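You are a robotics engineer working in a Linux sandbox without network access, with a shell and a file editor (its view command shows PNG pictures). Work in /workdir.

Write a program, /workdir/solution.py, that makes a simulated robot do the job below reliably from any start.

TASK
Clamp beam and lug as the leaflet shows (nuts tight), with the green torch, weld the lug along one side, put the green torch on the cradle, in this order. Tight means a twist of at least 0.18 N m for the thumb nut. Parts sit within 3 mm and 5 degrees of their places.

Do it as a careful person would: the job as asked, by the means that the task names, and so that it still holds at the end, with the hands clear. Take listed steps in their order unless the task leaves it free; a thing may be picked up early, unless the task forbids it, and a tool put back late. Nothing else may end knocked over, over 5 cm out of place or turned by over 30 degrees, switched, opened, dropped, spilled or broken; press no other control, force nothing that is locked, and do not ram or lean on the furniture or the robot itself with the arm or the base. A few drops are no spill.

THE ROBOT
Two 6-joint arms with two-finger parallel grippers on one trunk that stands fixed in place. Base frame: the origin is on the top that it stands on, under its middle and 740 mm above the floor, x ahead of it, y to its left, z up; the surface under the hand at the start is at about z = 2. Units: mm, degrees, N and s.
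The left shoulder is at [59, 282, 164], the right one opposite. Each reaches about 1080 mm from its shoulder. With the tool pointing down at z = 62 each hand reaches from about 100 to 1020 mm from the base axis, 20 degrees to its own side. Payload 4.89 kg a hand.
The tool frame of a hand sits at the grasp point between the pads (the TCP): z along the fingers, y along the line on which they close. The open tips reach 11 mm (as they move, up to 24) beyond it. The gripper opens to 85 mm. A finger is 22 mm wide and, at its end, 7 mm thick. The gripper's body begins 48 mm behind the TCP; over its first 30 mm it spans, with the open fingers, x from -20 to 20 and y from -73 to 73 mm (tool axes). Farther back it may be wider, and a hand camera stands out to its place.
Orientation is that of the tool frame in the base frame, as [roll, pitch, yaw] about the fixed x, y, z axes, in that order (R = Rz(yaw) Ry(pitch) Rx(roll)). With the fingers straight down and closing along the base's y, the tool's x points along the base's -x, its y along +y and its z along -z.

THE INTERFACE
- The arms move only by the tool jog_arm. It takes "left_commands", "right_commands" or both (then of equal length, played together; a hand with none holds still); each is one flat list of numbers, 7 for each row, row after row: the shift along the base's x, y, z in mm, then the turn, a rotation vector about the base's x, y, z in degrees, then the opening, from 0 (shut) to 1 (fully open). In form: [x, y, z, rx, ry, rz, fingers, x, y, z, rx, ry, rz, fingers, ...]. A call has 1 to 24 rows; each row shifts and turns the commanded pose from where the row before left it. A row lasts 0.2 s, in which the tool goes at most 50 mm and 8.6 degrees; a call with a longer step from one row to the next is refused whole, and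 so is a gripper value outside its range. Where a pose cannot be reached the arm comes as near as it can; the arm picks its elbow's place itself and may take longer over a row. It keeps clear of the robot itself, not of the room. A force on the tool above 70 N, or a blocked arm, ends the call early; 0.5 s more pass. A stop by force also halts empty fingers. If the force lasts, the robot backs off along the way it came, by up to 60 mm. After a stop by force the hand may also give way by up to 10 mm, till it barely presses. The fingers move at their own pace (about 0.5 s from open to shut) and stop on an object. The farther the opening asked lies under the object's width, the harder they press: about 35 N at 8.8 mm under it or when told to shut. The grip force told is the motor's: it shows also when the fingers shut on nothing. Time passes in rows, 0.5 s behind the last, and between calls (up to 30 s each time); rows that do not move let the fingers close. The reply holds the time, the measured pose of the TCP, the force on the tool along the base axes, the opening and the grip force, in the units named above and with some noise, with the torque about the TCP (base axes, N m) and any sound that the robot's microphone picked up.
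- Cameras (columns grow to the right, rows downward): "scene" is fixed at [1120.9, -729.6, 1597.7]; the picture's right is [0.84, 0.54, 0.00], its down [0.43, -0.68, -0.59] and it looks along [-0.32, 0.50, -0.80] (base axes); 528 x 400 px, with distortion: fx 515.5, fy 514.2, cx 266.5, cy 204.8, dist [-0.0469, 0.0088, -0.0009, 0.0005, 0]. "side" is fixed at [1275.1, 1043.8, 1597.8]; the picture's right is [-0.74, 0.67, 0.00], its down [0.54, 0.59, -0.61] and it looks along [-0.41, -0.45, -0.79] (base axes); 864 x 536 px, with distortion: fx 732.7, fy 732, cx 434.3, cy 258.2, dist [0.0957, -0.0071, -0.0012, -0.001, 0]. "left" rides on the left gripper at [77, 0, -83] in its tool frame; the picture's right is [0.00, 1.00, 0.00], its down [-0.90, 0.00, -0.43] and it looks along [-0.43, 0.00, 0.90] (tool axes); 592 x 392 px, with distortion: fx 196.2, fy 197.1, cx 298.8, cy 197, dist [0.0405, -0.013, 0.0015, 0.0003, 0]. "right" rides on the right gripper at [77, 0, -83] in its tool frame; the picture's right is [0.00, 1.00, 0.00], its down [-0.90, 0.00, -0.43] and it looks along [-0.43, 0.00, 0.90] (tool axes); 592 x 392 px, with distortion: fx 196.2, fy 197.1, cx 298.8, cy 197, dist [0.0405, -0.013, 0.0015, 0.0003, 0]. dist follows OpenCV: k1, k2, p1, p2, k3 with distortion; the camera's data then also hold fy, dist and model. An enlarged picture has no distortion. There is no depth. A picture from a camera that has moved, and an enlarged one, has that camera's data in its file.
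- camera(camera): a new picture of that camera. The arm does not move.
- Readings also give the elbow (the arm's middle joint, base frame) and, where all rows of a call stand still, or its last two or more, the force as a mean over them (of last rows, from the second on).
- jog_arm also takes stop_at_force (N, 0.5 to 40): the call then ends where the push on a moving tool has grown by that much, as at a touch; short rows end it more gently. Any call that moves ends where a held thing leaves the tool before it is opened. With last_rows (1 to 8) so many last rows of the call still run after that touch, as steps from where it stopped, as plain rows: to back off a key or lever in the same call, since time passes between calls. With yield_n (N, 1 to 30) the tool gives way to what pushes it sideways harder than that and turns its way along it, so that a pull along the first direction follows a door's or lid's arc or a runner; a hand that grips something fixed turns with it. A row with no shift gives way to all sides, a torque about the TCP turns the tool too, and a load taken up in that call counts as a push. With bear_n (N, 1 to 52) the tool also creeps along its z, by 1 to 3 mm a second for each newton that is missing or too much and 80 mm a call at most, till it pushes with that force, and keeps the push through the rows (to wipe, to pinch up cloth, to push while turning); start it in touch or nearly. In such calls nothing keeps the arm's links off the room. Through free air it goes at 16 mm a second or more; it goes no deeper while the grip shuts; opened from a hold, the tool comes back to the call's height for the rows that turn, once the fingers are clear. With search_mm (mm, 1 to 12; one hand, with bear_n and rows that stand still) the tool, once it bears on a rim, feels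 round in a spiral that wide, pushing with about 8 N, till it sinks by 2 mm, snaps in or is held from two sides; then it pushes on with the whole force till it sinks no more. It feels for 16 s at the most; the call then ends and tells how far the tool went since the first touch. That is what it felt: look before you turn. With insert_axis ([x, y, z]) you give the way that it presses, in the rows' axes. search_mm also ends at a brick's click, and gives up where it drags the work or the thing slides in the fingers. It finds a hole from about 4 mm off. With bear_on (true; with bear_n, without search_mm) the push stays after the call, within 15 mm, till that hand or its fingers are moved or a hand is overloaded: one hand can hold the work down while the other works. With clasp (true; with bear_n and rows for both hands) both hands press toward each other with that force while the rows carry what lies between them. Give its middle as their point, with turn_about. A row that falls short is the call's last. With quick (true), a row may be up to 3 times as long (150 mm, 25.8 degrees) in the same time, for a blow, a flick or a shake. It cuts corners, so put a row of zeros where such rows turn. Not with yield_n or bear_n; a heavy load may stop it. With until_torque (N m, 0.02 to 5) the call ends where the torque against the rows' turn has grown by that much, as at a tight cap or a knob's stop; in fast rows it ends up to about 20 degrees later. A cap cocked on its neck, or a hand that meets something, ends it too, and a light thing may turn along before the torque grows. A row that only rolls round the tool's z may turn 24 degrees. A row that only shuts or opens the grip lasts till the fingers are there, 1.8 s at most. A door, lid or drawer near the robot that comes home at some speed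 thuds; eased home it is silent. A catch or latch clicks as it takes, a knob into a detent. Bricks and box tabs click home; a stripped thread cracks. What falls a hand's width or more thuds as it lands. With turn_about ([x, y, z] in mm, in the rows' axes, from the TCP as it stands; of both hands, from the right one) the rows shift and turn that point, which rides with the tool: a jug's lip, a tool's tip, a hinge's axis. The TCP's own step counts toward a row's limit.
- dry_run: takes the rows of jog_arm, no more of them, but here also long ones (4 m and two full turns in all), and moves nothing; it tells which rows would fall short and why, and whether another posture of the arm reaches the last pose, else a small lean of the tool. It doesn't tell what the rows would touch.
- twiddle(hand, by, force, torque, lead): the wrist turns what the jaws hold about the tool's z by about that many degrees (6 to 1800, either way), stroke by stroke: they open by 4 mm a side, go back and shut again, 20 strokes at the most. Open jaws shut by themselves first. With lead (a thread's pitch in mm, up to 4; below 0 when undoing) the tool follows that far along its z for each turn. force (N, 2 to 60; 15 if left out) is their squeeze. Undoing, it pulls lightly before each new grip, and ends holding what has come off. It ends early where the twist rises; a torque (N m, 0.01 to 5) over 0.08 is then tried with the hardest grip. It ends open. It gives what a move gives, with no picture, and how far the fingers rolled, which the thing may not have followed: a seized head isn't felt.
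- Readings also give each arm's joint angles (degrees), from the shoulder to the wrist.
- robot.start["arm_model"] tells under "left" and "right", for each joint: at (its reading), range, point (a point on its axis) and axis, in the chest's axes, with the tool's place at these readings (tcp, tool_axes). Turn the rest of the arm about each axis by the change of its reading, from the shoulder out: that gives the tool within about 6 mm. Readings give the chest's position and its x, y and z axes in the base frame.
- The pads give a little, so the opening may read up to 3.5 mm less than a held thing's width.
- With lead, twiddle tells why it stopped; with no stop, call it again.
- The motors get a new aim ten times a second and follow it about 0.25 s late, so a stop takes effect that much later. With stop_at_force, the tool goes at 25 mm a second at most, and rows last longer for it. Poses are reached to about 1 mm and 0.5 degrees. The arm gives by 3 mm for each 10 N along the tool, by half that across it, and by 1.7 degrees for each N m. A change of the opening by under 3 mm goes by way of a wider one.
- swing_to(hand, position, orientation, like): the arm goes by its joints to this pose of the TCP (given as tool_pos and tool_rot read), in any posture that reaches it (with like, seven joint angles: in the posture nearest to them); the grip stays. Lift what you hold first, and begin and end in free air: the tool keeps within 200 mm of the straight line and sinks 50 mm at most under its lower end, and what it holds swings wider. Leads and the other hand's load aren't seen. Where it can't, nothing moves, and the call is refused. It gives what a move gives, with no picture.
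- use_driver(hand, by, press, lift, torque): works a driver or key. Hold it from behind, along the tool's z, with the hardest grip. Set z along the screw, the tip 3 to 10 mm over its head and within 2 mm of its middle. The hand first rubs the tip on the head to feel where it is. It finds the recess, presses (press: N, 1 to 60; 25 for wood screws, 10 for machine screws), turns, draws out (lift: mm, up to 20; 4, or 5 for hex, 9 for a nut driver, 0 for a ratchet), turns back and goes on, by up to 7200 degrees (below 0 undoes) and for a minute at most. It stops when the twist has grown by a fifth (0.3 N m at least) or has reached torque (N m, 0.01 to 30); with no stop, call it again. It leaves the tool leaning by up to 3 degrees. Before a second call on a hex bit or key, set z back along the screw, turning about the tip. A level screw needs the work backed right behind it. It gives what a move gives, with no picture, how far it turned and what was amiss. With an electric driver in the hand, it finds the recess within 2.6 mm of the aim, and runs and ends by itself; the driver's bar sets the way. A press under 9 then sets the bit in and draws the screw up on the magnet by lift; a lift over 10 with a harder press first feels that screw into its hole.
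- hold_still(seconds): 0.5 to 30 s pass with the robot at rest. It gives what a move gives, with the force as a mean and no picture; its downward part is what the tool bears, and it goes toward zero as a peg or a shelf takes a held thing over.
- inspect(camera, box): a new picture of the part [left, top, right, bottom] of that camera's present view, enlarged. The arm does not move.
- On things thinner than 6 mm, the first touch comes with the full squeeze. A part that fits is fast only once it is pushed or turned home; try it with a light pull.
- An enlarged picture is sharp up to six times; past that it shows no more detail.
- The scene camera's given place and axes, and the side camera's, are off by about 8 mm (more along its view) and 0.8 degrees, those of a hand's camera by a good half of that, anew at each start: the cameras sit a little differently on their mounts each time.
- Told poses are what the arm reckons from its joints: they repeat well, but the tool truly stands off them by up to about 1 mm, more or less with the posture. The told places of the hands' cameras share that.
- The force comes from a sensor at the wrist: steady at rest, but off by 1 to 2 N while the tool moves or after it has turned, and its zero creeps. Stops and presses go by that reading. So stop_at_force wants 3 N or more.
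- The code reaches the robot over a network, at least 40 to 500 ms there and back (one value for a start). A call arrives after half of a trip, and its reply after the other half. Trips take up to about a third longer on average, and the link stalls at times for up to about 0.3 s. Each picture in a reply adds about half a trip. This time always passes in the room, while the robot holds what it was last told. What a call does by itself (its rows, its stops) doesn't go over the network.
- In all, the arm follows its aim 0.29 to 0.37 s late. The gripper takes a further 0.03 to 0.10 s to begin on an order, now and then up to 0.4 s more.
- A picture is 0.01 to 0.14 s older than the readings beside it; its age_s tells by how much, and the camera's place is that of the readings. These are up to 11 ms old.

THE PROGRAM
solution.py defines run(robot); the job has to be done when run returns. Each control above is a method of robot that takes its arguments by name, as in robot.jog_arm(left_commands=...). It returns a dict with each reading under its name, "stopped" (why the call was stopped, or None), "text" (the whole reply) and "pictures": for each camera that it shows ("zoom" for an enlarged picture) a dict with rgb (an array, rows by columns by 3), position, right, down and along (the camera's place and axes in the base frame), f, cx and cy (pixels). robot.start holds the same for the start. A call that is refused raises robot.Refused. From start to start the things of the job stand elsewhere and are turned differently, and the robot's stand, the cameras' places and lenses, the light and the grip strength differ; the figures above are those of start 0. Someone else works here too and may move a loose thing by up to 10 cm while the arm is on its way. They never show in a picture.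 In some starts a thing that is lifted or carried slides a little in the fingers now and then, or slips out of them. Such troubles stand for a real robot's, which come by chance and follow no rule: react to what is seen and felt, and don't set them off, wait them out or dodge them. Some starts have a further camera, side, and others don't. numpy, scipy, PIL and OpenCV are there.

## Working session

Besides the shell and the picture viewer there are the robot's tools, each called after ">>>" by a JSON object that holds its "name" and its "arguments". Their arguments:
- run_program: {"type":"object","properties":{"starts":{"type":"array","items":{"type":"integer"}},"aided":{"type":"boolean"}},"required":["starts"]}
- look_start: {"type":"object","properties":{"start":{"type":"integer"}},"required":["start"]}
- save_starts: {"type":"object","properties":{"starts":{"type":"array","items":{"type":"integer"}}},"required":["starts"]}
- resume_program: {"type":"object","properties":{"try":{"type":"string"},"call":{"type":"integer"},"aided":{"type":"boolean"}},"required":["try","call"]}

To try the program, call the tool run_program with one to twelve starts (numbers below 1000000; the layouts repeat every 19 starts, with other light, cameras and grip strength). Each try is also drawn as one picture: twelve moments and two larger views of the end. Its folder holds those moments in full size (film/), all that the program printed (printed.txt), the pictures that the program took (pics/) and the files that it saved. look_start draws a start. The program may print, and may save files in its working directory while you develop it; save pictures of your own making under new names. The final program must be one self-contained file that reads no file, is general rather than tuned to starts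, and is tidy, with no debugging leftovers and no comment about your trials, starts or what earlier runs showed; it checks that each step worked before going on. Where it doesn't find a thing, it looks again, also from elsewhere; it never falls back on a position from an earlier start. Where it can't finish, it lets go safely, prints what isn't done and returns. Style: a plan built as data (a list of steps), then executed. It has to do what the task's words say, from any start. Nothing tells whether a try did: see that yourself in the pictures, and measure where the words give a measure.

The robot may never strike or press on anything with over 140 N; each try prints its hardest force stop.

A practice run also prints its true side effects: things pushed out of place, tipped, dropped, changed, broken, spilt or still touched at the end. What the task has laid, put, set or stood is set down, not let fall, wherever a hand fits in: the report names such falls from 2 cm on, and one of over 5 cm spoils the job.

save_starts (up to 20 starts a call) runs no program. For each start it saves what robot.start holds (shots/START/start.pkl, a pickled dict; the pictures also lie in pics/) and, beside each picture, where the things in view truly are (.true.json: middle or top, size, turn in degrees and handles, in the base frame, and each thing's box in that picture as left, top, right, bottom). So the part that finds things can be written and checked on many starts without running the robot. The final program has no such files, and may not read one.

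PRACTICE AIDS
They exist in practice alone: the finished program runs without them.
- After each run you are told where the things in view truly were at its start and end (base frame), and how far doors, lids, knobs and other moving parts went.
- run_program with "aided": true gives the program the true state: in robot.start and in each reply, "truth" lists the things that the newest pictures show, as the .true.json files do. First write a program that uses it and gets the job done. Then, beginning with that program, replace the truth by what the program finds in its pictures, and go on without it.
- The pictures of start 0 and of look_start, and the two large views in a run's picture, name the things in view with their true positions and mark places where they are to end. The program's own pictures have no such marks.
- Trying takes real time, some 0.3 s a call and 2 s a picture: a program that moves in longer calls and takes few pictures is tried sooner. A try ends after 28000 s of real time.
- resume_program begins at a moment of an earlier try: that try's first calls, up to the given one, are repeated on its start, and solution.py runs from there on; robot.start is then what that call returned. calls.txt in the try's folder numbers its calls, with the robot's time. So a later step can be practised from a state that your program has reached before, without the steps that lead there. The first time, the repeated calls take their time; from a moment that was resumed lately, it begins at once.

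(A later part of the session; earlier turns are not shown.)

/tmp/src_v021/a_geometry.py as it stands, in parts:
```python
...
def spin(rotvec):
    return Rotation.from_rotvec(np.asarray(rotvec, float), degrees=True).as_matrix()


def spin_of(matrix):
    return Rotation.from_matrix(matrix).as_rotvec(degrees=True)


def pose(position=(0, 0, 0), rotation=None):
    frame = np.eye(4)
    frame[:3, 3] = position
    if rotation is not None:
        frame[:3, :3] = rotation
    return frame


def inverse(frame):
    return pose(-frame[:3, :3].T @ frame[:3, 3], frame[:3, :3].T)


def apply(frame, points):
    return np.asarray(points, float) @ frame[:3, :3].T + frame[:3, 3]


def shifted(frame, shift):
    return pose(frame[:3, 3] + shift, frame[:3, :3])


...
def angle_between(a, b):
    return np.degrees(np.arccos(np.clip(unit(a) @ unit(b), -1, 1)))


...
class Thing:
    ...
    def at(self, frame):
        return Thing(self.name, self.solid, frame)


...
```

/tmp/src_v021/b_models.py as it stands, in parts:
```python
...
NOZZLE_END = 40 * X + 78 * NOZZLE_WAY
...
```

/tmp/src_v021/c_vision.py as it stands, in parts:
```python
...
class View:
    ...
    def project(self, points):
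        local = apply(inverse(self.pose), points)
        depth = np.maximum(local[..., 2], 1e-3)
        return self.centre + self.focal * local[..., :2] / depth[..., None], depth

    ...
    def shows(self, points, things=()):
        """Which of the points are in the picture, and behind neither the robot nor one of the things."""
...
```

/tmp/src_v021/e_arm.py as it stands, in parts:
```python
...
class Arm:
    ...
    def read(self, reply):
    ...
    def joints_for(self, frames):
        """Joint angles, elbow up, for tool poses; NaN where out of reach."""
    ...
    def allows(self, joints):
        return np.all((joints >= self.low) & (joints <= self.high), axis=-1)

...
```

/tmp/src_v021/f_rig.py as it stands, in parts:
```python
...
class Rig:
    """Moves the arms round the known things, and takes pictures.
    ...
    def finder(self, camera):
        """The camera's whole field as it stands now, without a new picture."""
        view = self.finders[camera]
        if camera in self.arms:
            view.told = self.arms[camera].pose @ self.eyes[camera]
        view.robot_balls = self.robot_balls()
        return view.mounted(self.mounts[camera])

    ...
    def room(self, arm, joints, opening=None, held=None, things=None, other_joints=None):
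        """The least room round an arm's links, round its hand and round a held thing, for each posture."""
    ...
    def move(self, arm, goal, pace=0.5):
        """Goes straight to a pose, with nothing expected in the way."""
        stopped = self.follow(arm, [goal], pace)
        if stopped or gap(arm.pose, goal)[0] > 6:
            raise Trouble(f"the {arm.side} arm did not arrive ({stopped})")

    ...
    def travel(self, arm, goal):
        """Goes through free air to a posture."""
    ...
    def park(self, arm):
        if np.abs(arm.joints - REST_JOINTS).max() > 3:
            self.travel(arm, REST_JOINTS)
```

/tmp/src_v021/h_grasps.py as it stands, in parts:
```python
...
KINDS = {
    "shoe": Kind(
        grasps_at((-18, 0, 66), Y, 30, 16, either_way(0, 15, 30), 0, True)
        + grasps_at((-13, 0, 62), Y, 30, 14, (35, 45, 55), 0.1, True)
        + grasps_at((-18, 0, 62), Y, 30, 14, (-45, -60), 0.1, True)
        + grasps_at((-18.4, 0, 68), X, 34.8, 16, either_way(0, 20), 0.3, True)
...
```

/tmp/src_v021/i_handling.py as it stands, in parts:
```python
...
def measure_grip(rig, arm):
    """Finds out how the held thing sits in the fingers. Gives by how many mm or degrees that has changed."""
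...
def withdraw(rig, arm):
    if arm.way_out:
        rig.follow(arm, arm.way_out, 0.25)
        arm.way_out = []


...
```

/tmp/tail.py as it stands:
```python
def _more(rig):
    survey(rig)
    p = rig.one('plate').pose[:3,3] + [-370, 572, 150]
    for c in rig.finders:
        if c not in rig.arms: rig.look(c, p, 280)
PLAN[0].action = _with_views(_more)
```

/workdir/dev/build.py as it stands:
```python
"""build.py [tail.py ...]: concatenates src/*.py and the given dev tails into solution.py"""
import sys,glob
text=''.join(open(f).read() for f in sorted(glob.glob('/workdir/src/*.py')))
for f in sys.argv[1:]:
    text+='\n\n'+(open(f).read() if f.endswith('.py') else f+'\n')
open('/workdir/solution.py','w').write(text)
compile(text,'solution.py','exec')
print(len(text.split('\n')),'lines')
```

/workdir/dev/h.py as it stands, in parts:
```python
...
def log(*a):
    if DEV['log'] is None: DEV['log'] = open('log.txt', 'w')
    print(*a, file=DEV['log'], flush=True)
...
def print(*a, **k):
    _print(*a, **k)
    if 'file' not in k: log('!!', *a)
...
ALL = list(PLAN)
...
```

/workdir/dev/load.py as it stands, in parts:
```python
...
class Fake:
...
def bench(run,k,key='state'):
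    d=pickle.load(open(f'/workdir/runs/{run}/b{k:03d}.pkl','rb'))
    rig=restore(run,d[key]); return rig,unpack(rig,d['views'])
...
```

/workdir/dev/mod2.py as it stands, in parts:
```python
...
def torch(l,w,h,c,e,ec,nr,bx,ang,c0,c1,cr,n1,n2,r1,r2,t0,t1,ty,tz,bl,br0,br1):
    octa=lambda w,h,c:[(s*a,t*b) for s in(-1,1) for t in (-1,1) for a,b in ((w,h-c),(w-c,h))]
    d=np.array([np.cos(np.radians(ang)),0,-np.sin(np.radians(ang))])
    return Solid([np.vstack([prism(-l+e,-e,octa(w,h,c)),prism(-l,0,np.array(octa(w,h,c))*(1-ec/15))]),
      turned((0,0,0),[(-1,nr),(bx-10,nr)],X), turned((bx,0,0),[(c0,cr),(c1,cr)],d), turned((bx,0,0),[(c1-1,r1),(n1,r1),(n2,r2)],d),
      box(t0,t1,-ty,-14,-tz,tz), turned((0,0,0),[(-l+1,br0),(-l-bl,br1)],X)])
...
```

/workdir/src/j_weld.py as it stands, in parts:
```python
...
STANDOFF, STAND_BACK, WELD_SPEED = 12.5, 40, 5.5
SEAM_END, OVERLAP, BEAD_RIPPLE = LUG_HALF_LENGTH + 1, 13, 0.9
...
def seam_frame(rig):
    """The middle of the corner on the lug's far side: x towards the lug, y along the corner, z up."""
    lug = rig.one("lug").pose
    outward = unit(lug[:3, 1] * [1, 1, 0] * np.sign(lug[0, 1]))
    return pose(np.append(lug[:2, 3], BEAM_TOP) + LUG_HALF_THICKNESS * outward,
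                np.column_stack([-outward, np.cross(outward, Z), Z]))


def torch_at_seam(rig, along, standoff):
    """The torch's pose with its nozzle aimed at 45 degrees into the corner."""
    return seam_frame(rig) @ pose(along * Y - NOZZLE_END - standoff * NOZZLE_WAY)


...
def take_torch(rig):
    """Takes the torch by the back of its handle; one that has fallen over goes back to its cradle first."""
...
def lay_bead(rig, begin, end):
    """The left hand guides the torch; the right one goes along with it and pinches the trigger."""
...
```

```bash
cd /workdir && cat > dev/x3.py <<'E'
def trial(rig):
    global TRIGGER_PRESSED, WELD_SPEED
    take_torch(rig)
    arm = rig.arms["left"]
    rig.travel(arm, arm.joints_for(torch_at_seam(rig, SEAM_END, STAND_BACK) @ inverse(arm.grip))[0])
    measure_grip(rig, arm)
    for TRIGGER_PRESSED, WELD_SPEED in [(0, 5.5), (27, 5.5), (0, 8.5), (27, 8.5), (24, 5.5), (28.5, 5.5), (0, 5.5), (0, 8.5)]:
        rig.move(arm, torch_at_seam(rig, -SEAM_END, STAND_BACK) @ inverse(arm.grip), 0.2)
        try:
            lay_bead(rig, -SEAM_END, SEAM_END)
        except Trouble as t:
            print(t); withdraw(rig, rig.arms['right']); rig.park(rig.arms['right'])
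        g = arm.held.pose
        measure_grip(rig, arm)
        d = inverse(g) @ arm.held.pose
        print(TRIGGER_PRESSED, WELD_SPEED, 'spin', spin_of(d[:3, :3]), 'nozzle', apply(d, NOZZLE_END) - NOZZLE_END)
ALL[9].action = trial
E
python dev/build.py dev/h.py dev/x3.py "NO_SIDE=True; RESUME=('021_start91',9); LAST=10"
```

```text
2201 lines
```

>>> {"name": "resume_program", "arguments": {"try": "021_start91", "call": 414}}

```text
start 91: the program ran to its end; ended at 1460 s after 229 calls; force stops 0; side effects: lw card was pushed out of place; lw torch is still touched; picture: runs/022_start91/film.png
truly, at the start (base frame, mm): beam shoe middle [615.0, -190.0, 59.0], turned 131.0 degrees; forked strap middle [535.0, -44.0, 47.0], turned 90.0 degrees; beam shoe middle [640.0, 121.0, 30.0], turned -73.0 degrees; forked strap middle [387.0, -138.0, 17.0], turned 134.0 degrees; narrow beam middle [673.0, 266.0, 40.0], turned 102.0 degrees; lifting lug middle [390.0, 510.0, 49.0], turned 90.0 degrees; thumb nut middle [690.0, 457.0, 9.0], turned 83.0 degrees; thumb nut middle [584.0, 476.0, 9.0], turned 85.0 degrees; green torch middle [553.0, 582.0, 63.0], turned 115.0 degrees; cradle top [553.0, 582.0, 69.0], turned 115.0 degrees; leaflet middle [191.0, -100.0, 133.0], turned 91.0 degrees; green torch trigger middle [551.0, 602.0, 85.0], slid to -0.0 (shut 0.0, open 5.0)
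truly, at the end (base frame, mm): beam shoe middle [490.0, 144.0, 89.0], turned -90.0 degrees; forked strap middle [490.0, 330.0, 151.0], turned 90.0 degrees; beam shoe middle [490.0, 356.0, 89.0], turned 89.0 degrees; forked strap middle [490.0, 171.0, 151.0], turned -90.0 degrees; narrow beam middle [489.0, 250.0, 92.0], turned 90.0 degrees; lifting lug middle [490.0, 250.0, 173.0], turned -90.0 degrees; thumb nut middle [490.0, 130.0, 149.0], turned 95.0 degrees; thumb nut middle [490.0, 370.0, 149.0], turned 87.0 degrees; green torch middle [648.0, 216.0, 192.0], turned 90.0 degrees; cradle top [553.0, 582.0, 69.0], turned 115.0 degrees; green torch trigger middle [654.0, 235.0, 214.0], slid to -0.0 (shut 0.0, open 5.0); green torch lead middle [657.0, 604.0, 61.0]; leaflet middle [191.0, -100.0, 133.0], turned 91.0 degrees
truly, parts that move: green torch trigger slides from 0 (shut) to 5 (open) mm: -0 at the start, -0 to 5.1 on the way, -0 at the end; bench welder switch turns from 0 (shut) to 90 (open) degrees: 90 at the start, 90 to 90 on the way, 90 at the end
0 5.5 spin [-0.34  1.26  0.03] nozzle [-0.81 -0.2  -3.79]
27 5.5 spin [0.01 0.82 0.23] nozzle [-0.29  0.56 -3.03]
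0 8.5 spin [-0.2   1.1   0.13] nozzle [-0.49 -0.   -3.14]
27 8.5 spin [0.36 0.95 0.22] nozzle [-0.99  1.46 -2.95]
24 5.5 spin [0.08 1.23 0.12] nozzle [-1.3   0.23 -3.81]
28.5 5.5 spin [-0.07  0.23  0.17] nozzle [-0.16  0.17 -0.5 ]
0 5.5 spin [0.2  1.   0.18] nozzle [-0.55  0.72 -3.  ]
0 8.5 spin [-0.05  1.5   0.22] nozzle [-1.37  0.5  -4.01]
```

```bash
cd /workdir && grep -E 'weld/lay_bead|trial/lay_bead|^!!|lay_bead/feel_to' runs/022_start91/log.txt | sed -e 's/trial\/lay_bead//' -e 's/lay_bead\/feel_to/ft/' | cut -c1-220 | head -60; sed -n '/^def tip_reach/,/^$/p' src/*.py
```

```text
  452 998.3s ft l [692.2 282.4 204.6] e[0.0 0.0 0.0] F[0.4 0.4 -5.0] T[0.02 -0.15 -0.04] o29.9 g32.6
  453 1002.9s ft r [628.3 282.9 209.4] e[0.0 -0.2 0.4] F[0.2 -0.7 0.5] T[0.08 0.06 0.07] o53.9 g0.0
  454 1008.4s  l [692.5 263.1 204.7] e[1.2 0.6 0.3] F[4.5 0.9 -6.6] T[0.07 -0.08 0.03] o29.9 g33.6 r [627.6 264.3 209.6] e[-0.7 1.0 0.6] F[-4.2 -0.2 -0.1] T[-0.09 -0.01 -0.14] o31.3 g32.6 heard: click
  455 1013.4s  l [692.5 239.8 205.0] e[1.0 0.3 0.6] F[3.5 0.7 -5.3] T[-0.05 -0.15 -0.02] o29.9 g33.1 r [627.5 240.6 209.1] e[-0.7 0.3 -0.0] F[-2.8 -0.1 1.1] T[0.07 0.18 -0.01] o31.3 g32.7
  456 1018.5s  l [692.6 216.6 205.2] e[1.0 0.1 0.7] F[2.9 0.4 -4.1] T[0.17 -0.13 0.08] o29.9 g32.6 r [627.4 217.6 209.1] e[-0.6 0.3 -0.0] F[-2.6 0.3 0.5] T[-0.1 0.26 -0.11] o31.3 g33.0
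!! 0 5.5 spin [-0.34  1.26  0.03] nozzle [-0.81 -0.2  -3.79]
  478 1065.5s ft l [691.7 282.4 204.2] e[0.0 0.0 0.0] F[0.0 -0.6 -5.4] T[0.12 -0.16 -0.09] o29.9 g32.8
  479 1070.1s ft r [627.1 282.7 208.7] e[0.0 -0.6 0.1] F[0.3 1.1 -0.6] T[-0.13 -0.01 -0.08] o53.6 g0.1
  480 1075.6s  l [692.0 262.4 203.7] e[0.4 -0.4 -0.6] F[0.4 -2.9 -6.3] T[0.31 -0.3 0.19] o29.9 g32.8 r [627.0 263.7 208.9] e[-0.0 0.3 0.3] F[-1.2 4.6 0.3] T[-0.45 -0.02 -0.13] o31.6 g19.2 heard: click
  481 1080.7s  l [691.8 239.4 203.5] e[0.2 -0.2 -0.7] F[1.6 -2.7 -4.9] T[0.04 0.0 0.06] o29.9 g33.3 r [626.5 240.4 208.5] e[-0.5 0.1 -0.1] F[-1.9 4.2 -0.6] T[-0.1 -0.23 0.02] o31.3 g19.1
  482 1085.7s  l [691.6 216.5 204.0] e[-0.0 0.0 -0.1] F[0.3 -2.2 -5.2] T[-0.09 -0.13 0.11] o29.9 g32.8 r [626.6 217.4 208.7] e[-0.3 0.1 0.1] F[-0.6 4.6 0.2] T[-0.08 0.01 0.1] o31.3 g18.7
!! 27 5.5 spin [0.01 0.82 0.23] nozzle [-0.29  0.56 -3.03]
  504 1129.1s ft l [691.9 283.4 204.3] e[0.0 0.0 0.0] F[0.2 -0.2 -4.6] T[0.08 -0.18 -0.07] o29.9 g32.8
  505 1133.8s ft r [627.6 284.1 209.5] e[0.6 0.1 0.5] F[-0.8 0.2 0.0] T[-0.02 -0.11 0.0] o53.9 g0.0
  506 1139.2s  l [692.3 252.6 204.3] e[0.3 0.3 0.2] F[0.1 0.8 -6.1] T[0.13 -0.22 -0.05] o29.9 g32.6 r [627.5 253.5 209.6] e[0.4 -0.0 0.6] F[-0.7 0.2 -0.5] T[-0.17 -0.06 0.0] o31.3 g32.7 heard: click
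  507 1144.3s  l [692.4 217.0 204.5] e[0.4 0.2 0.4] F[1.9 0.4 -3.9] T[0.17 0.01 0.04] o29.9 g33.3 r [627.5 217.7 209.5] e[0.4 -0.3 0.4] F[-2.3 0.6 0.5] T[-0.18 -0.1 -0.03] o31.3 g32.9
!! 0 8.5 spin [-0.2   1.1   0.13] nozzle [-0.49 -0.   -3.14]
  529 1185.8s ft l [692.7 281.7 204.7] e[0.0 0.0 0.0] F[0.2 0.3 -5.1] T[0.04 -0.16 -0.02] o29.9 g32.9
  530 1190.5s ft r [627.5 282.7 209.2] e[0.7 -0.0 0.1] F[0.3 0.5 0.3] T[-0.06 0.07 -0.01] o53.6 g0.0
  531 1196.2s  l [692.6 251.2 204.6] e[-0.0 -0.7 0.2] F[0.6 -0.8 -6.0] T[0.18 -0.02 0.09] o29.9 g32.9 r [627.3 252.1 209.1] e[0.4 -0.2 -0.0] F[-1.3 1.4 0.6] T[-0.16 -0.2 0.0] o31.3 g19.1 heard: click
  532 1201.2s  l [692.6 215.7 204.4] e[-0.0 -0.5 -0.1] F[-1.0 -0.6 -5.5] T[0.19 -0.22 0.04] o29.9 g33.0 r [627.2 216.7 208.8] e[0.3 0.0 -0.3] F[1.1 3.2 0.0] T[-0.36 0.13 -0.05] o31.3 g19.1
!! 27 8.5 spin [0.36 0.95 0.22] nozzle [-0.99  1.46 -2.95]
  554 1243.3s ft l [693.9 282.1 205.1] e[0.0 0.0 0.0] F[0.7 -0.3 -5.3] T[0.1 -0.08 -0.07] o29.9 g32.5
  555 1247.9s ft r [628.3 282.8 208.1] e[0.7 -0.4 -1.3] F[0.6 0.5 0.1] T[-0.04 0.07 -0.05] o53.9 g0.1
  556 1253.4s  l [693.0 262.1 204.5] e[-0.3 -0.6 -0.2] F[0.9 -2.4 -4.9] T[0.16 -0.3 0.04] o29.9 g33.1 r [627.4 263.4 207.8] e[-0.3 0.1 -1.4] F[-1.0 2.9 -1.0] T[-0.12 0.03 -0.02] o31.3 g32.3 heard: click
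  557 1258.4s  l [693.2 239.1 205.3] e[-0.0 -0.4 0.7] F[2.2 -1.8 -5.2] T[0.03 0.26 0.01] o29.9 g32.9 r [627.6 240.2 208.1] e[-0.1 -0.0 -0.9] F[-1.5 2.7 -0.3] T[-0.05 -0.21 0.07] o31.3 g32.5
  558 1263.5s  l [693.6 216.0 205.4] e[0.4 -0.3 0.7] F[1.1 -1.3 -3.5] T[0.1 0.34 0.05] o29.9 g33.1 r [628.2 216.9 207.9] e[0.6 -0.2 -1.0] F[-1.1 2.3 0.3] T[-0.1 -0.3 0.02] o31.3 g31.5
!! 24 5.5 spin [0.08 1.23 0.12] nozzle [-1.3   0.23 -3.81]
  580 1305.6s ft l [693.1 281.8 204.7] e[0.0 0.0 0.0] F[0.3 0.0 -5.6] T[0.07 -0.11 -0.07] o29.9 g33.0
  581 1310.3s ft r [626.5 282.2 209.1] e[-0.1 -0.1 -0.0] F[0.3 0.2 0.6] T[-0.03 0.08 0.01] o53.6 g0.0
  582 1315.7s  l [693.3 262.0 204.5] e[-0.1 -0.8 -0.1] F[0.9 -2.5 -5.1] T[0.01 -0.05 0.08] o29.9 g33.2 r [626.1 262.6 209.7] e[-0.5 0.1 0.6] F[-0.8 2.3 1.1] T[0.1 0.01 0.19] o31.3 g13.3 heard: click
  583 1320.8s  l [693.2 238.8 204.1] e[-0.1 -0.8 -0.4] F[-0.6 -3.1 -5.0] T[-0.01 -0.14 0.08] o29.9 g32.8 r [626.2 239.7 209.5] e[-0.3 0.3 0.3] F[0.5 3.7 0.1] T[0.03 0.01 0.21] o31.3 g13.1
  584 1325.8s  l [692.6 216.0 204.2] e[-0.7 -0.4 -0.3] F[0.5 -2.8 -6.3] T[0.07 -0.18 0.17] o29.9 g32.6 r [625.7 216.7 209.4] e[-0.7 0.4 0.2] F[0.4 3.8 1.9] T[-0.05 0.2 0.12] o31.3 g13.5
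!! 28.5 5.5 spin [-0.07  0.23  0.17] nozzle [-0.16  0.17 -0.5 ]
  606 1367.9s ft l [693.7 282.2 205.0] e[0.0 0.0 0.0] F[0.1 0.6 -5.5] T[0.0 -0.14 -0.01] o29.9 g32.9
  607 1372.5s ft r [627.3 282.6 208.4] e[0.1 -0.5 -0.9] F[0.3 0.7 0.4] T[-0.1 0.08 -0.03] o53.9 g0.1
  608 1378.2s  l [694.0 262.6 204.5] e[0.4 0.0 0.0] F[0.4 -2.4 -5.7] T[0.25 -0.42 0.16] o29.9 g32.7 r [626.8 263.7 208.5] e[-0.4 0.5 -0.7] F[-0.9 3.9 0.2] T[-0.34 0.21 0.01] o31.3 g33.0 heard: click
  609 1383.2s  l [693.5 238.9 204.8] e[-0.2 -0.6 0.3] F[1.4 -2.4 -6.4] T[0.38 -0.18 0.21] o29.9 g32.6 r [626.7 240.1 208.4] e[-0.4 -0.1 -0.7] F[-1.3 3.4 0.3] T[-0.4 0.09 -0.07] o31.3 g32.8
  610 1388.3s  l [693.4 216.6 205.4] e[-0.2 0.3 0.9] F[3.2 -1.3 -3.4] T[0.12 0.31 0.19] o29.9 g32.4 r [626.3 217.4 208.6] e[-0.7 0.3 -0.4] F[-2.3 2.4 0.4] T[-0.13 -0.17 -0.09] o31.3 g32.7
!! 0 5.5 spin [0.2  1.   0.18] nozzle [-0.55  0.72 -3.  ]
  632 1431.1s ft l [694.2 282.0 205.0] e[0.0 0.0 0.0] F[0.5 0.6 -5.2] T[0.0 -0.12 -0.01] o29.9 g32.8
  633 1436.1s ft r [627.5 282.2 209.2] e[0.5 -0.7 -0.4] F[0.0 -0.8 1.3] T[0.08 0.09 0.04] o53.6 g0.0
  634 1441.8s  l [694.2 251.2 204.7] e[0.2 -0.6 0.1] F[1.5 -2.3 -7.2] T[0.14 0.02 0.08] o29.9 g32.6 r [627.2 252.1 209.3] e[0.2 -0.2 -0.2] F[-1.4 2.7 1.0] T[-0.09 -0.19 0.04] o31.3 g32.9 heard: click
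  635 1446.9s  l [694.3 215.9 204.8] e[0.3 -0.3 0.2] F[0.5 -2.0 -6.3] T[0.25 -0.02 0.18] o29.9 g33.2 r [627.1 216.5 208.8] e[0.1 -0.2 -0.7] F[-0.8 3.0 -0.1] T[-0.26 -0.04 -0.02] o31.3 g33.2
!! 0 8.5 spin [-0.05  1.5   0.22] nozzle [-1.37  0.5  -4.01]
def tip_reach(opening):
    """How far the finger tips stand out beyond the TCP."""
    return np.sqrt(57.15 ** 2 - (opening / 2 - 4.9) ** 2) - 32
```

```bash
cd /workdir && sed -i 's/in \[(0, 5.5).*\]:/in [(28.5, 5.5), (29.5, 5.5), (30.2, 5.5), (28.5, 5.5), (29.5, 5.5), (29, 7.5), (29, 7.5), (29, 7.5), (31, 7.5)]:/' dev/x3.py && python dev/build.py dev/h.py dev/x3.py "NO_SIDE=True; RESUME=('021_start91',9); LAST=10"
```

```text
2201 lines
```

>>> {"name": "resume_program", "arguments": {"try": "021_start91", "call": 414}}

```text
start 91: the program ran to its end; ended at 1521 s after 254 calls; force stops 0; side effects: lw card was pushed out of place; lw torch is still touched; picture: runs/023_start91/film.png
truly, at the start (base frame, mm): beam shoe middle [615.0, -190.0, 59.0], turned 131.0 degrees; forked strap middle [535.0, -44.0, 47.0], turned 90.0 degrees; beam shoe middle [640.0, 121.0, 30.0], turned -73.0 degrees; forked strap middle [387.0, -138.0, 17.0], turned 134.0 degrees; narrow beam middle [673.0, 266.0, 40.0], turned 102.0 degrees; lifting lug middle [390.0, 510.0, 49.0], turned 90.0 degrees; thumb nut middle [690.0, 457.0, 9.0], turned 83.0 degrees; thumb nut middle [584.0, 476.0, 9.0], turned 85.0 degrees; green torch middle [553.0, 582.0, 63.0], turned 115.0 degrees; cradle top [553.0, 582.0, 69.0], turned 115.0 degrees; leaflet middle [191.0, -100.0, 133.0], turned 91.0 degrees; green torch trigger middle [551.0, 602.0, 85.0], slid to -0.0 (shut 0.0, open 5.0)
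truly, at the end (base frame, mm): beam shoe middle [490.0, 144.0, 89.0], turned -90.0 degrees; forked strap middle [490.0, 330.0, 151.0], turned 90.0 degrees; beam shoe middle [490.0, 356.0, 89.0], turned 89.0 degrees; forked strap middle [490.0, 171.0, 151.0], turned -90.0 degrees; narrow beam middle [489.0, 250.0, 92.0], turned 90.0 degrees; lifting lug middle [490.0, 250.0, 173.0], turned -90.0 degrees; thumb nut middle [490.0, 130.0, 149.0], turned 95.0 degrees; thumb nut middle [490.0, 370.0, 149.0], turned 87.0 degrees; green torch middle [647.0, 217.0, 194.0], turned 90.0 degrees; cradle top [553.0, 582.0, 69.0], turned 115.0 degrees; green torch trigger middle [653.0, 235.0, 215.0], slid to -0.0 (shut 0.0, open 5.0); green torch lead middle [658.0, 603.0, 60.0]; leaflet middle [191.0, -100.0, 133.0], turned 91.0 degrees
truly, parts that move: green torch trigger slides from 0 (shut) to 5 (open) mm: -0 at the start, -0 to 5 on the way, -0 at the end; bench welder switch turns from 0 (shut) to 90 (open) degrees: 90 at the start, 90 to 90 on the way, 90 at the end
28.5 5.5 spin [0.1  0.16 0.06] nozzle [ 0.14  0.3  -0.43]
29.5 5.5 spin [0.36 0.02 0.12] nozzle [0.09 1.01 0.09]
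30.2 5.5 spin [-0.01  0.12  0.15] nozzle [-0.42  0.02  0.  ]
28.5 5.5 spin [0.05 0.37 0.08] nozzle [-0.15  0.42 -0.87]
29.5 5.5 spin [0.11 0.09 0.11] nozzle [ 0.1   0.35 -0.54]
29 7.5 spin [0.04 0.15 0.07] nozzle [-0.07  0.46 -0.45]
29 7.5 spin [-0.04  0.03  0.15] nozzle [ 0.12  0.14 -0.5 ]
29 7.5 spin [-0.27  0.13  0.18] nozzle [-0.04 -0.12 -0.4 ]
31 7.5 spin [0.16 0.18 0.11] nozzle [ 0.01  0.64 -0.26]
```

```bash
cd /workdir && grep -E 'trial/lay_bead|^!!' runs/023_start91/log.txt | sed -e 's/.*trial\/lay_bead l \[[^]]*\]//' -e 's/ r \[[^]]*\]/ R/' | cut -c1-170 | head -60
```

```text
 e[0.9 0.2 -0.1] F[1.8 -0.9 -6.4] T[0.13 -0.25 0.0] o29.9 g32.5 R e[-0.3 0.8 1.1] F[-1.5 1.0 0.6] T[-0.09 0.1 -0.02] o31.3 g12.7 heard: click
 e[1.1 -0.4 -0.3] F[1.9 -0.5 -5.3] T[0.02 -0.09 0.07] o29.9 g32.7 R e[-0.3 -0.0 0.8] F[-1.6 0.6 0.2] T[0.06 0.01 0.03] o31.3 g12.9
 e[-0.1 -0.4 -0.0] F[0.4 -1.4 -5.0] T[0.11 -0.38 0.08] o29.9 g33.1 R e[-0.9 -0.1 0.8] F[-0.6 1.2 0.3] T[0.02 0.18 0.09] o31.3 g12.7
!! 28.5 5.5 spin [0.1  0.16 0.06] nozzle [ 0.14  0.3  -0.43]
 e[0.2 -0.4 -0.5] F[-1.1 -0.5 -5.7] T[0.11 -0.16 -0.07] o29.9 g33.2 R e[0.0 -0.0 -0.3] F[0.2 0.6 0.1] T[-0.04 -0.18 0.04] o31.6 g10.1 heard: click
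 e[0.4 -0.4 -0.0] F[-0.9 -1.4 -6.0] T[0.02 -0.25 0.07] o29.9 g32.5 R e[-0.0 -0.0 0.1] F[0.5 2.7 0.3] T[-0.09 -0.04 0.04] o31.3 g9.6
 e[0.4 -0.0 -0.2] F[0.0 -0.3 -7.3] T[-0.04 -0.29 0.05] o29.9 g32.2 R e[0.1 0.5 -0.2] F[-1.0 2.0 1.6] T[-0.06 -0.11 -0.02] o31.3 g9.8
!! 29.5 5.5 spin [0.36 0.02 0.12] nozzle [0.09 1.01 0.09]
 e[0.2 -0.1 -0.2] F[-0.8 -2.6 -5.8] T[0.05 -0.26 0.1] o29.9 g32.7 R e[-0.2 -0.3 0.8] F[0.0 3.6 0.3] T[-0.08 -0.1 -0.02] o31.6 g3.3 heard: click
 e[-0.1 -0.1 -0.6] F[0.5 -0.8 -6.1] T[0.04 -0.15 0.06] o29.9 g33.3 R e[-0.2 0.2 -0.0] F[-0.5 1.3 0.5] T[-0.02 0.01 0.0] o31.6 g3.8
 e[-0.1 -0.0 -0.5] F[0.3 -2.3 -6.3] T[0.06 -0.21 0.11] o29.9 g32.6 R e[-0.2 -0.2 0.3] F[-0.8 3.1 1.3] T[-0.04 -0.07 0.06] o31.6 g4.4
!! 30.2 5.5 spin [-0.01  0.12  0.15] nozzle [-0.42  0.02  0.  ]
 e[0.4 0.1 0.0] F[1.2 -1.7 -5.8] T[0.16 -0.31 0.13] o29.9 g32.2 R e[0.2 -0.3 0.0] F[-0.8 3.5 0.4] T[-0.27 0.12 -0.04] o31.3 g13.6 heard: click
 e[0.8 0.1 -0.3] F[2.5 -2.1 -6.3] T[0.07 -0.23 0.13] o29.9 g32.7 R e[0.4 -0.4 -0.4] F[-2.4 2.1 1.0] T[0.05 0.07 0.07] o31.3 g13.5
 e[0.2 0.1 -0.3] F[1.8 -1.1 -5.8] T[0.01 -0.23 0.12] o29.9 g32.4 R e[-0.0 -0.2 -0.2] F[-1.7 2.3 0.6] T[-0.04 0.03 -0.02] o31.3 g13.4
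!! 28.5 5.5 spin [0.05 0.37 0.08] nozzle [-0.15  0.42 -0.87]
 e[-0.2 0.0 0.4] F[2.5 -1.6 -4.7] T[0.03 -0.12 0.13] o29.9 g32.7 R e[-0.1 -0.0 -0.1] F[-2.1 3.2 0.9] T[-0.14 0.06 0.02] o31.6 g9.8 heard: click
 e[0.9 -0.5 0.2] F[1.5 -2.1 -6.2] T[0.09 -0.25 0.13] o29.9 g32.5 R e[0.5 -0.7 -0.3] F[-1.0 4.3 2.0] T[-0.26 0.17 0.03] o31.6 g9.7
 e[-0.1 -0.5 -0.0] F[0.7 -2.6 -5.9] T[0.05 -0.16 0.14] o29.9 g32.2 R e[-0.4 -0.6 -0.1] F[-1.0 4.3 1.5] T[-0.14 0.03 0.05] o31.6 g9.7
!! 29.5 5.5 spin [0.11 0.09 0.11] nozzle [ 0.1   0.35 -0.54]
 e[0.5 0.0 -0.3] F[0.8 1.3 -5.1] T[0.06 -0.17 -0.04] o29.9 g32.7 R e[0.4 -0.0 -0.5] F[-1.1 -0.3 0.2] T[-0.11 -0.04 -0.08] o31.3 g9.9 heard: click
 e[0.5 0.6 -0.1] F[1.1 0.6 -4.7] T[0.01 -0.09 -0.02] o29.9 g32.5 R e[0.6 0.4 -0.1] F[-2.1 0.1 0.0] T[0.01 -0.14 0.03] o31.3 g9.3
!! 29 7.5 spin [0.04 0.15 0.07] nozzle [-0.07  0.46 -0.45]
 e[0.0 -0.0 0.4] F[1.5 -0.1 -5.4] T[-0.03 -0.11 0.02] o29.9 g32.8 R e[-0.3 -0.0 0.8] F[-0.5 0.8 1.2] T[0.04 0.05 0.03] o31.3 g11.0 heard: click
 e[0.0 0.3 -0.2] F[1.5 -0.1 -5.0] T[0.02 -0.07 0.05] o29.9 g32.8 R e[0.1 0.5 0.5] F[-2.1 0.7 0.5] T[0.02 -0.06 0.05] o31.3 g11.0
!! 29 7.5 spin [-0.04  0.03  0.15] nozzle [ 0.12  0.14 -0.5 ]
 e[-0.4 -0.3 -0.2] F[0.2 -2.4 -6.3] T[0.05 -0.26 0.11] o29.9 g32.3 R e[-0.4 0.1 1.6] F[0.0 3.2 0.6] T[-0.05 -0.02 -0.01] o31.3 g9.2 heard: click
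 e[-0.0 -0.2 -0.5] F[0.7 -3.0 -5.6] T[0.0 -0.18 0.18] o29.9 g32.1 R e[0.0 0.3 1.1] F[-0.2 4.1 1.5] T[0.0 0.1 0.1] o31.3 g9.9
!! 29 7.5 spin [-0.27  0.13  0.18] nozzle [-0.04 -0.12 -0.4 ]
 e[0.1 -0.4 -0.2] F[1.8 -2.1 -5.8] T[-0.05 -0.13 0.15] o29.9 g32.5 R e[-0.1 -0.2 0.5] F[-1.6 4.0 1.1] T[-0.1 0.04 -0.02] o31.6 g2.3 heard: click
 e[0.1 -0.2 -0.3] F[1.6 -1.3 -5.0] T[-0.07 -0.07 0.18] o29.9 g32.4 R e[-0.1 0.2 0.2] F[-1.3 3.8 0.1] T[-0.1 0.05 -0.03] o31.6 g2.5
!! 31 7.5 spin [0.16 0.18 0.11] nozzle [ 0.01  0.64 -0.26]
```

```bash
cd /workdir && cat > /tmp/v1.py <<'E'
exec(open('/workdir/dev/load.py').read())
import re
np.set_printoptions(precision=1,suppress=True,linewidth=200)
for run in ['021_start91','020_start78','020_start84','021_start88','020_start89']:
    ks=[int(x) for x in re.findall(r'SEAM(\d+)',open(f'/workdir/runs/{run}/log.txt').read())]
    rig,views=bench(run,ks[1]); seam=seam_frame(rig); arm=rig.arms['left']; torch=arm.held
    print(run, seam[:3,3], 'lean', spin_of(arm.grip[:3,:3]@KINDS['torch'].grasps[0].pose[:3,:3]))
    for along,off,tilt in [(33,40,0),(60,50,0),(65,60,0),(65,60,8),(65,60,15),(-65,60,8),(75,60,8)]:
        T=torch_at_seam(rig,along,off)@pose(NOZZLE_END)@pose(rotation=spin(tilt*Y))@pose(-NOZZLE_END)
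        tool=T@inverse(arm.grip); q=arm.joints_for(tool)
        arm.joints,arm.pose,torch.pose=q[0],tool,T
        v=rig.finder('left'); pts=apply(seam,np.arange(-30,31,5)[:,None]*Y+2.2*(Z-X))
        px,d=v.project(pts)
        print(' ',along,off,tilt,arm.allows(q[0]),rig.room(arm,q,held=torch.at(arm.grip)).ravel(),v.shows(pts,rig.things).astype(int),px[[0,-1]].ravel(),d.mean().round())
E
python /tmp/v1.py; sed -n '/^class View/,/def match_edges/p' src/c_vision.py
```

```text
021_start91 [493.5 249.5 132. ] lean [-0.3 -1.2 -0.6]
  33 40 0 True [40.  40.  18.4] [1 1 1 1 1 1 1 1 1 1 0 0 0] [355.8  29.9 300.   30.8] 211.0
  60 50 0 True [40.  40.  26.3] [1 1 1 1 1 1 1 1 1 1 1 1 1] [378.2  29.  324.2  29.8] 218.0
  65 60 0 True [40.  40.  34.5] [1 1 1 1 1 1 1 1 1 1 1 1 1] [379.9  28.4 327.7  29.3] 226.0
  65 60 8 True [40.  40.  33.6] [1 1 1 1 1 1 1 1 1 1 1 1 1] [382.   19.1 328.3  20. ] 220.0
  65 60 15 True [40.  40.  32.2] [1 1 1 1 1 1 1 1 1 1 1 1 1] [384.1  10.7 329.   11.6] 214.0
  -65 60 8 True [40.  40.  32.3] [1 1 1 1 1 1 1 1 1 1 1 1 1] [265.9  21.  212.6  21.9] 220.0
  75 60 8 True [40.  40.  35.7] [1 1 1 1 1 1 1 1 1 1 1 1 1] [390.9  19.  337.3  19.9] 220.0
020_start78 [492.5 149.2 132. ] lean [-0.  -0.2 -0.2]
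  33 40 0 True [33.6 40.  18.5] [1 1 1 1 1 1 1 1 1 1 0 0 0] [357.1   8.8 295.8  10. ] 192.0
  60 50 0 True [26.3 40.  26.5] [1 1 1 1 1 1 1 1 1 1 1 1 1] [381.7   8.3 322.4   9.4] 199.0
  65 60 0 False [18.5 40.  34.6] [1 1 1 1 1 1 1 1 1 1 1 1 1] [383.5   8.2 326.3   9.3] 206.0
  65 60 8 True [40.  40.  33.6] [0 0 0 0 0 0 0 0 0 0 0 0 0] [385.9  -2.6 327.   -1.4] 200.0
  65 60 15 True [40.  40.  32.2] [0 0 0 0 0 0 0 0 0 0 0 0 0] [388.4 -12.4 327.8 -11.2] 195.0
  -65 60 8 True [40. 40. 32.] [0 0 0 0 0 0 0 0 0 0 0 0 0] [258.7  -0.1 200.4   1. ] 201.0
  75 60 8 True [40.  40.  35.8] [0 0 0 0 0 0 0 0 0 0 0 0 0] [395.7  -2.8 336.8  -1.6] 200.0
020_start84 [493.3 250.6 132. ] lean [-0.2 -0.4 -0.3]
  33 40 0 True [40.  40.  18.6] [1 1 1 1 1 1 1 1 1 1 0 0 0] [366.    7.2 304.    8. ] 190.0
  60 50 0 True [40.  40.  26.3] [1 1 1 1 1 1 1 1 1 1 1 1 1] [390.7   6.7 330.7   7.5] 197.0
  65 60 0 True [40.  40.  34.4] [1 1 1 1 1 1 1 1 1 1 1 1 1] [392.4   6.5 334.5   7.4] 204.0
  65 60 8 True [40.  40.  33.6] [0 0 0 0 0 0 0 0 0 0 0 0 0] [395.1  -4.4 335.5  -3.5] 198.0
  65 60 15 True [40.  40.  32.2] [0 0 0 0 0 0 0 0 0 0 0 0 0] [397.9 -14.4 336.5 -13.5] 192.0
  -65 60 8 True [40.  40.  32.4] [0 0 0 0 0 0 0 0 0 0 0 0 0] [266.4  -2.5 207.8  -1.6] 200.0
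  75 60 8 True [40.  40.  35.6] [0 0 0 0 0 0 0 0 0 0 0 0 0] [405.1  -4.6 345.4  -3.7] 198.0
021_start88 [492.1 149.6 132. ] lean [-0.3 -0.7 -0.3]
  33 40 0 True [31.7 40.  19.2] [1 1 1 1 1 1 1 1 1 1 0 0 0] [363.3  15.  303.2  15.1] 196.0
  60 50 0 True [23.8 40.  27.2] [1 1 1 1 1 1 1 1 1 1 1 1 1] [387.2  14.8 329.1  14.9] 203.0
  65 60 0 False [14.7 40.  35.3] [1 1 1 1 1 1 1 1 1 1 1 1 1] [388.8  14.7 332.8  14.8] 210.0
  65 60 8 True [40.  40.  34.3] [1 1 1 1 1 1 1 1 1 1 1 1 1] [391.4   4.4 333.7   4.5] 204.0
  65 60 15 True [40.  40.  32.9] [0 0 0 0 0 0 0 0 0 0 0 0 0] [394.   -5.1 334.7  -5. ] 199.0
  -65 60 8 True [40.  40.  31.7] [1 1 1 1 1 1 1 1 1 1 1 1 1] [266.7   4.6 209.3   4.7] 205.0
  75 60 8 True [40.  40.  36.5] [1 1 1 1 1 1 1 1 1 1 1 1 1] [401.    4.3 343.3   4.4] 204.0
020_start89 [493.2 199.5 132. ] lean [ 0.3 -3.3 -0.1]
  33 40 0 True [40.  40.  18.3] [1 1 1 1 1 1 1 1 1 1 0 0 0] [353.4  38.7 300.   38.5] 220.0
  60 50 0 True [40.  40.  26.1] [1 1 1 1 1 1 1 1 1 1 1 1 1] [374.8  38.3 323.2  38.2] 228.0
  65 60 0 False [40.  40.  34.3] [1 1 1 1 1 1 1 1 1 1 1 1 1] [376.4  37.9 326.5  37.8] 235.0
  65 60 8 True [40.  40.  33.3] [1 1 1 1 1 1 1 1 1 1 1 1 1] [378.3  29.3 327.2  29.1] 230.0
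  65 60 15 True [40.  40.  31.9] [1 1 1 1 1 1 1 1 1 1 1 1 1] [380.3  21.5 327.9  21.2] 224.0
  -65 60 8 True [40.  40.  32.1] [1 1 1 1 1 1 1 1 1 1 1 1 1] [267.3  28.8 215.7  28.6] 229.0
  75 60 8 True [40.  40.  35.5] [1 1 1 1 1 1 1 1 1 1 1 1 1] [386.9  29.3 335.7  29.1] 230.0
class View:
    """A picture without distortion. The pose's axes are the picture's right, down and along."""

    def __init__(self, camera, picture, robot_balls):
        self.camera = camera
        self.rgb = np.ascontiguousarray(picture["rgb"])
        self.size = np.array(self.rgb.shape[1::-1])
        self.focal = picture["f"]
        self.centre = np.array([picture["cx"], picture["cy"]])
        axes = np.array([picture["right"], picture["down"], picture["along"]]).T
        self.pose = self.told = pose(picture["position"], Rotation.from_matrix(axes).as_matrix())
        self.tone = cv2.GaussianBlur(np.sqrt(self.rgb.astype(np.float32) + 12) * 16, (0, 0), 0.8)
        self.grain = max(0.3, float(np.median(np.linalg.norm(self.tone[:, 2:] - self.tone[:, :-2], axis=2))) / 2)
        self.robot_balls = robot_balls
        self.robot_depth = None

    def mounted(self, mount):
        """Corrects the told pose, and notes for every fourth pixel how far away the robot is in the way."""
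        self.pose = self.told @ mount
        columns, rows = np.meshgrid(*[np.arange(1.5, size + 2, 4) for size in self.size])
        rays = self.rays(np.dstack([columns, rows]))
        self.robot_depth = np.full(rows.shape, np.inf)
        for ball in self.robot_balls:
            to = ball[:3] - self.pose[:3, 3]
            if np.linalg.norm(to) > ball[3] + 20:
                ahead = rays @ to
                hit = (ahead > 0) & (to @ to - ahead ** 2 < (ball[3] + 1.5) ** 2)
                self.robot_depth[hit] = np.minimum(self.robot_depth[hit], ahead[hit])
        return self

    def project(self, points):
        local = apply(inverse(self.pose), points)
        depth = np.maximum(local[..., 2], 1e-3)
        return self.centre + self.focal * local[..., :2] / depth[..., None], depth

    def contains(self, pixels, border=2):
        return np.all((pixels >= border) & (pixels <= self.size - 1 - border), axis=-1)

    def rays(self, pixels):
        flat = (pixels - self.centre) / self.focal
        return unit(flat @ self.pose[:3, :2].T + self.pose[:3, 2])

    def shows(self, points, things=()):
        """Which of the points are in the picture, and behind neither the robot nor one of the things."""
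        eye = self.pose[:3, 3]
        pixels, _ = self.project(points)
        seen = self.contains(pixels, 3)
        cells = (pixels[seen] / 4).astype(int)
        seen[seen] = self.robot_depth[cells[:, 1], cells[:, 0]] > np.linalg.norm(points[seen] - eye, axis=1)
        rays = unit(points - eye)
        for thing in things:
            to = thing.middle - eye
            near = seen & (to @ to - (rays @ to) ** 2 < thing.solid.radius ** 2)
            if near.any():
                back = inverse(thing.pose)
                seen[near] = ~thing.solid.hides(apply(back, eye), apply(back, points[near] - 2 * rays[near]), 0.7)
        return seen

    def visible_edges(self, thing, others=()):
        """Indices of the edge samples of a thing that show in the picture."""
        solid = thing.solid
        eye = apply(inverse(thing.pose), self.pose[:3, 3])
        sight = unit(eye - solid.points)
        a, b = np.sum(sight * solid.face_a, axis=1), np.sum(sight * solid.face_b, axis=1)
        facing = np.where(solid.rounded, a * b <= 0, np.maximum(a, b) > 0.05)
        index = np.flatnonzero(facing)
        index = index[self.shows(apply(thing.pose, solid.points[index]), [t for t in others if t is not thing])]
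        return index[~solid.hides(eye, solid.points[index])]

    def line_up(self, thing, reach):
        """Turns the view till a thing's edges lie best on those in the picture, up to reach mm away."""
        index = self.visible_edges(thing)
        points = apply(thing.pose, thing.solid.points[index])
        pixels = self.project(points)[0]
        tangents = unit(self.project(points + thing.solid.tangents[index] @ thing.pose[:3, :3].T)[0] - pixels)
        middle, depth = self.project(thing.middle)
        span = int(min(reach * self.focal / depth, 150))
        edges = np.pad(ndimage.gaussian_filter(edge_field(self.tone), 1.5), span)
        score = np.zeros((2 * span + 1, 2 * span + 1))
        for (column, row), tangent in zip(pixels.round().astype(int), tangents @ [1j, 1]):
            score -= (edges[row:row + 2 * span + 1, column:column + 2 * span + 1] / tangent ** 2).real
        if len(index) > 100:
            shift = np.array(np.unravel_index(score.argmax(), score.shape))[::-1] - span
            turn = spin(np.degrees(np.cross(self.rays(middle + shift), self.rays(middle))))
            self.pose = pose(self.pose[:3, 3], turn @ self.pose[:3, :3])

    def match_edges(self, thing, index, reach):
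```

```bash
cd /workdir && cat > /tmp/v1.py <<'E'
exec(open('/workdir/dev/load.py').read())
import re
np.set_printoptions(precision=1,suppress=True,linewidth=200)
for run in ['020_start78','020_start84','020_start89']:
    ks=[int(x) for x in re.findall(r'SEAM(\d+)',open(f'/workdir/runs/{run}/log.txt').read())]
    rig,views=bench(run,ks[1]); seam=seam_frame(rig); arm=rig.arms['left']; torch=arm.held
    print(run, seam[:3,3], rig.eyes['left'][:3,3], rig.finders['left'].focal, rig.finders['left'].size, arm.low, arm.high)
    for along,dx,dz,tilt in [(33,28,28,0),(60,28,60,0),(60,10,60,0),(60,10,60,5),(60,0,70,8),(60,20,90,8),(-60,10,60,5)]:
        T=shifted(torch_at_seam(rig,along,0)@pose(NOZZLE_END)@pose(rotation=spin(tilt*Y))@pose(-NOZZLE_END),[dx,0,dz])
        tool=T@inverse(arm.grip); q=arm.joints_for(tool)
        arm.joints,arm.pose,torch.pose=q[0],tool,T
        v=rig.finder('left'); pts=apply(seam,np.arange(-30,31,5)[:,None]*Y+2.2*(Z-X))
        px,d=v.project(pts)
        print(' ',along,dx,dz,tilt,arm.allows(q[0]),q[0].round(),rig.room(arm,q,held=torch.at(arm.grip)).ravel(),v.shows(pts,rig.things).astype(int),px[[0,-1]].ravel(),d.mean().round())
import os
F=[]
for f in sorted(glob.glob('/workdir/runs/02[01]*/first.pkl')):
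    r=Rig(Fake(pickle.load(open(f,'rb')))); F.append([*r.eyes['left'][:3,3],angle_between(r.eyes['left'][:3,2],Z),r.finders['left'].focal,*r.finders['left'].size])
print(np.min(F,0),np.max(F,0))
E
python /tmp/v1.py
```

```text
020_start78 [492.5 149.2 132. ] [ 76.7  -0.2 -82.4] 196.2 [592 392] [ -55.  -50.   17.   15.   28. -171.] [ 75.  80. 148. 190. 152. 171.]
  33 28 28 0 True [12. 49. 34. 58. 85. 11.] [33.7 40.  18.3] [1 1 1 1 1 1 1 1 1 1 0 0 0] [357.2   8.8 295.7  10. ] 192.0
  60 28 60 0 True [14. 54. 21. 49. 84. 13.] [27.2 40.  23.4] [1 1 1 1 1 1 1 1 1 1 1 1 1] [372.8  35.9 320.   36.8] 224.0
  60 10 60 0 True [15. 49. 30. 54. 84. 13.] [37.9 40.  10.4] [1 1 1 1 1 1 1 1 1 1 1 1 1] [373.1  51.4 320.3  52.4] 223.0
  60 10 60 5 True [15. 43. 38. 61. 85. 14.] [40.  40.  10.7] [1 1 1 1 1 1 1 1 1 1 1 1 1] [373.3  46.5 320.3  47.4] 222.0
  60 0 70 8 True [16. 39. 43. 64. 85. 15.] [40.  40.  19.1] [1 1 1 1 1 1 1 1 1 1 1 1 1] [370.1  58.1 319.5  58.9] 233.0
  60 20 90 8 True [15. 43. 32. 58. 85. 14.] [40.  40.  33.9] [1 1 1 1 1 1 1 1 1 1 1 1 1] [365.   50.3 317.9  51.1] 250.0
  -60 10 60 5 True [ 6. 35. 52. 66. 88.  5.] [40.  40.  10.5] [1 1 1 1 1 1 1 1 1 1 1 1 1] [267.5  48.3 214.9  49.2] 223.0
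020_start84 [493.3 250.6 132. ] [ 76.8   0.4 -82.3] 196.2 [592 392] [ -55.  -50.   17.   15.   28. -171.] [ 75.  80. 148. 190. 152. 171.]
  33 28 28 0 True [ 5. 43. 45. 62. 87.  4.] [40.  40.  18.3] [1 1 1 1 1 1 1 1 1 1 0 0 0] [366.2   7.2 304.1   8. ] 190.0
  60 28 60 0 True [ 7. 45. 37. 56. 87.  6.] [40.  40.  23.5] [1 1 1 1 1 1 1 1 1 1 1 1 1] [380.8  34.5 327.6  35.2] 222.0
  60 10 60 0 True [ 7. 42. 43. 59. 87.  6.] [40.  40.  10.5] [1 1 1 1 1 1 1 1 1 1 1 1 1] [380.9  50.4 327.5  51. ] 221.0
  60 10 60 5 True [ 7. 37. 49. 65. 87.  7.] [40.  40.  10.8] [1 1 1 1 1 1 1 1 1 1 1 1 1] [381.2  45.4 327.6  46. ] 221.0
  60 0 70 8 True [ 8. 32. 54. 68. 87.  7.] [40.  40.  19.1] [1 1 1 1 1 1 1 1 1 1 1 1 1] [377.5  57.1 326.4  57.6] 231.0
  60 20 90 8 True [ 7. 36. 45. 62. 87.  7.] [40.  40.  33.9] [1 1 1 1 1 1 1 1 1 1 1 1 1] [372.2  49.  324.7  49.6] 248.0
  -60 10 60 5 True [-2. 32. 57. 67. 90. -2.] [40.  40.  10.8] [1 1 1 1 1 1 1 1 1 1 1 1 1] [274.5  46.6 221.6  47.2] 222.0
020_start89 [493.2 199.5 132. ] [ 77.    0.  -82.4] 196.2 [592 392] [ -55.  -50.   17.   15.   28. -171.] [ 75.  80. 148. 190. 152. 171.]
  33 28 28 0 True [ 9. 49. 34. 54. 86.  7.] [40.  40.  18.1] [1 1 1 1 1 1 1 1 1 1 0 0 0] [353.4  38.7 299.9  38.5] 220.0
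  60 28 60 0 True [11. 53. 22. 46. 85.  9.] [40.  40.  23.2] [1 1 1 1 1 1 1 1 1 1 1 1 1] [367.3  60.5 320.6  60.4] 252.0
  60 10 60 0 True [11. 48. 31. 50. 85.  9.] [40.  40.  10.3] [1 1 1 1 1 1 1 1 1 1 1 1 1] [367.7  73.9 320.8  73.8] 251.0
  60 10 60 5 True [11. 42. 39. 57. 86. 10.] [40.  40.  10.6] [1 1 1 1 1 1 1 1 1 1 1 1 1] [367.8  69.6 320.9  69.5] 250.0
  60 0 70 8 True [12. 38. 44. 61. 86. 11.] [40.  40.  19.1] [1 1 1 1 1 1 1 1 1 1 1 1 1] [365.1  79.3 320.   79.2] 260.0
  60 20 90 8 True [11. 42. 33. 54. 86. 10.] [40.  40.  33.7] [1 1 1 1 1 1 1 1 1 1 1 1 1] [360.5  72.  318.4  71.9] 279.0
  -60 10 60 5 True [ 2. 36. 50. 61. 89.  2.] [40.  40.  10.6] [1 1 1 1 1 1 1 1 1 1 1 1 1] [273.7  69.4 226.4  69.3] 249.0
[ 76.5  -0.4 -82.9  25.3 196.2 592.  392. ] [ 77.2   0.4 -82.1  25.6 196.2 592.  392. ]
```

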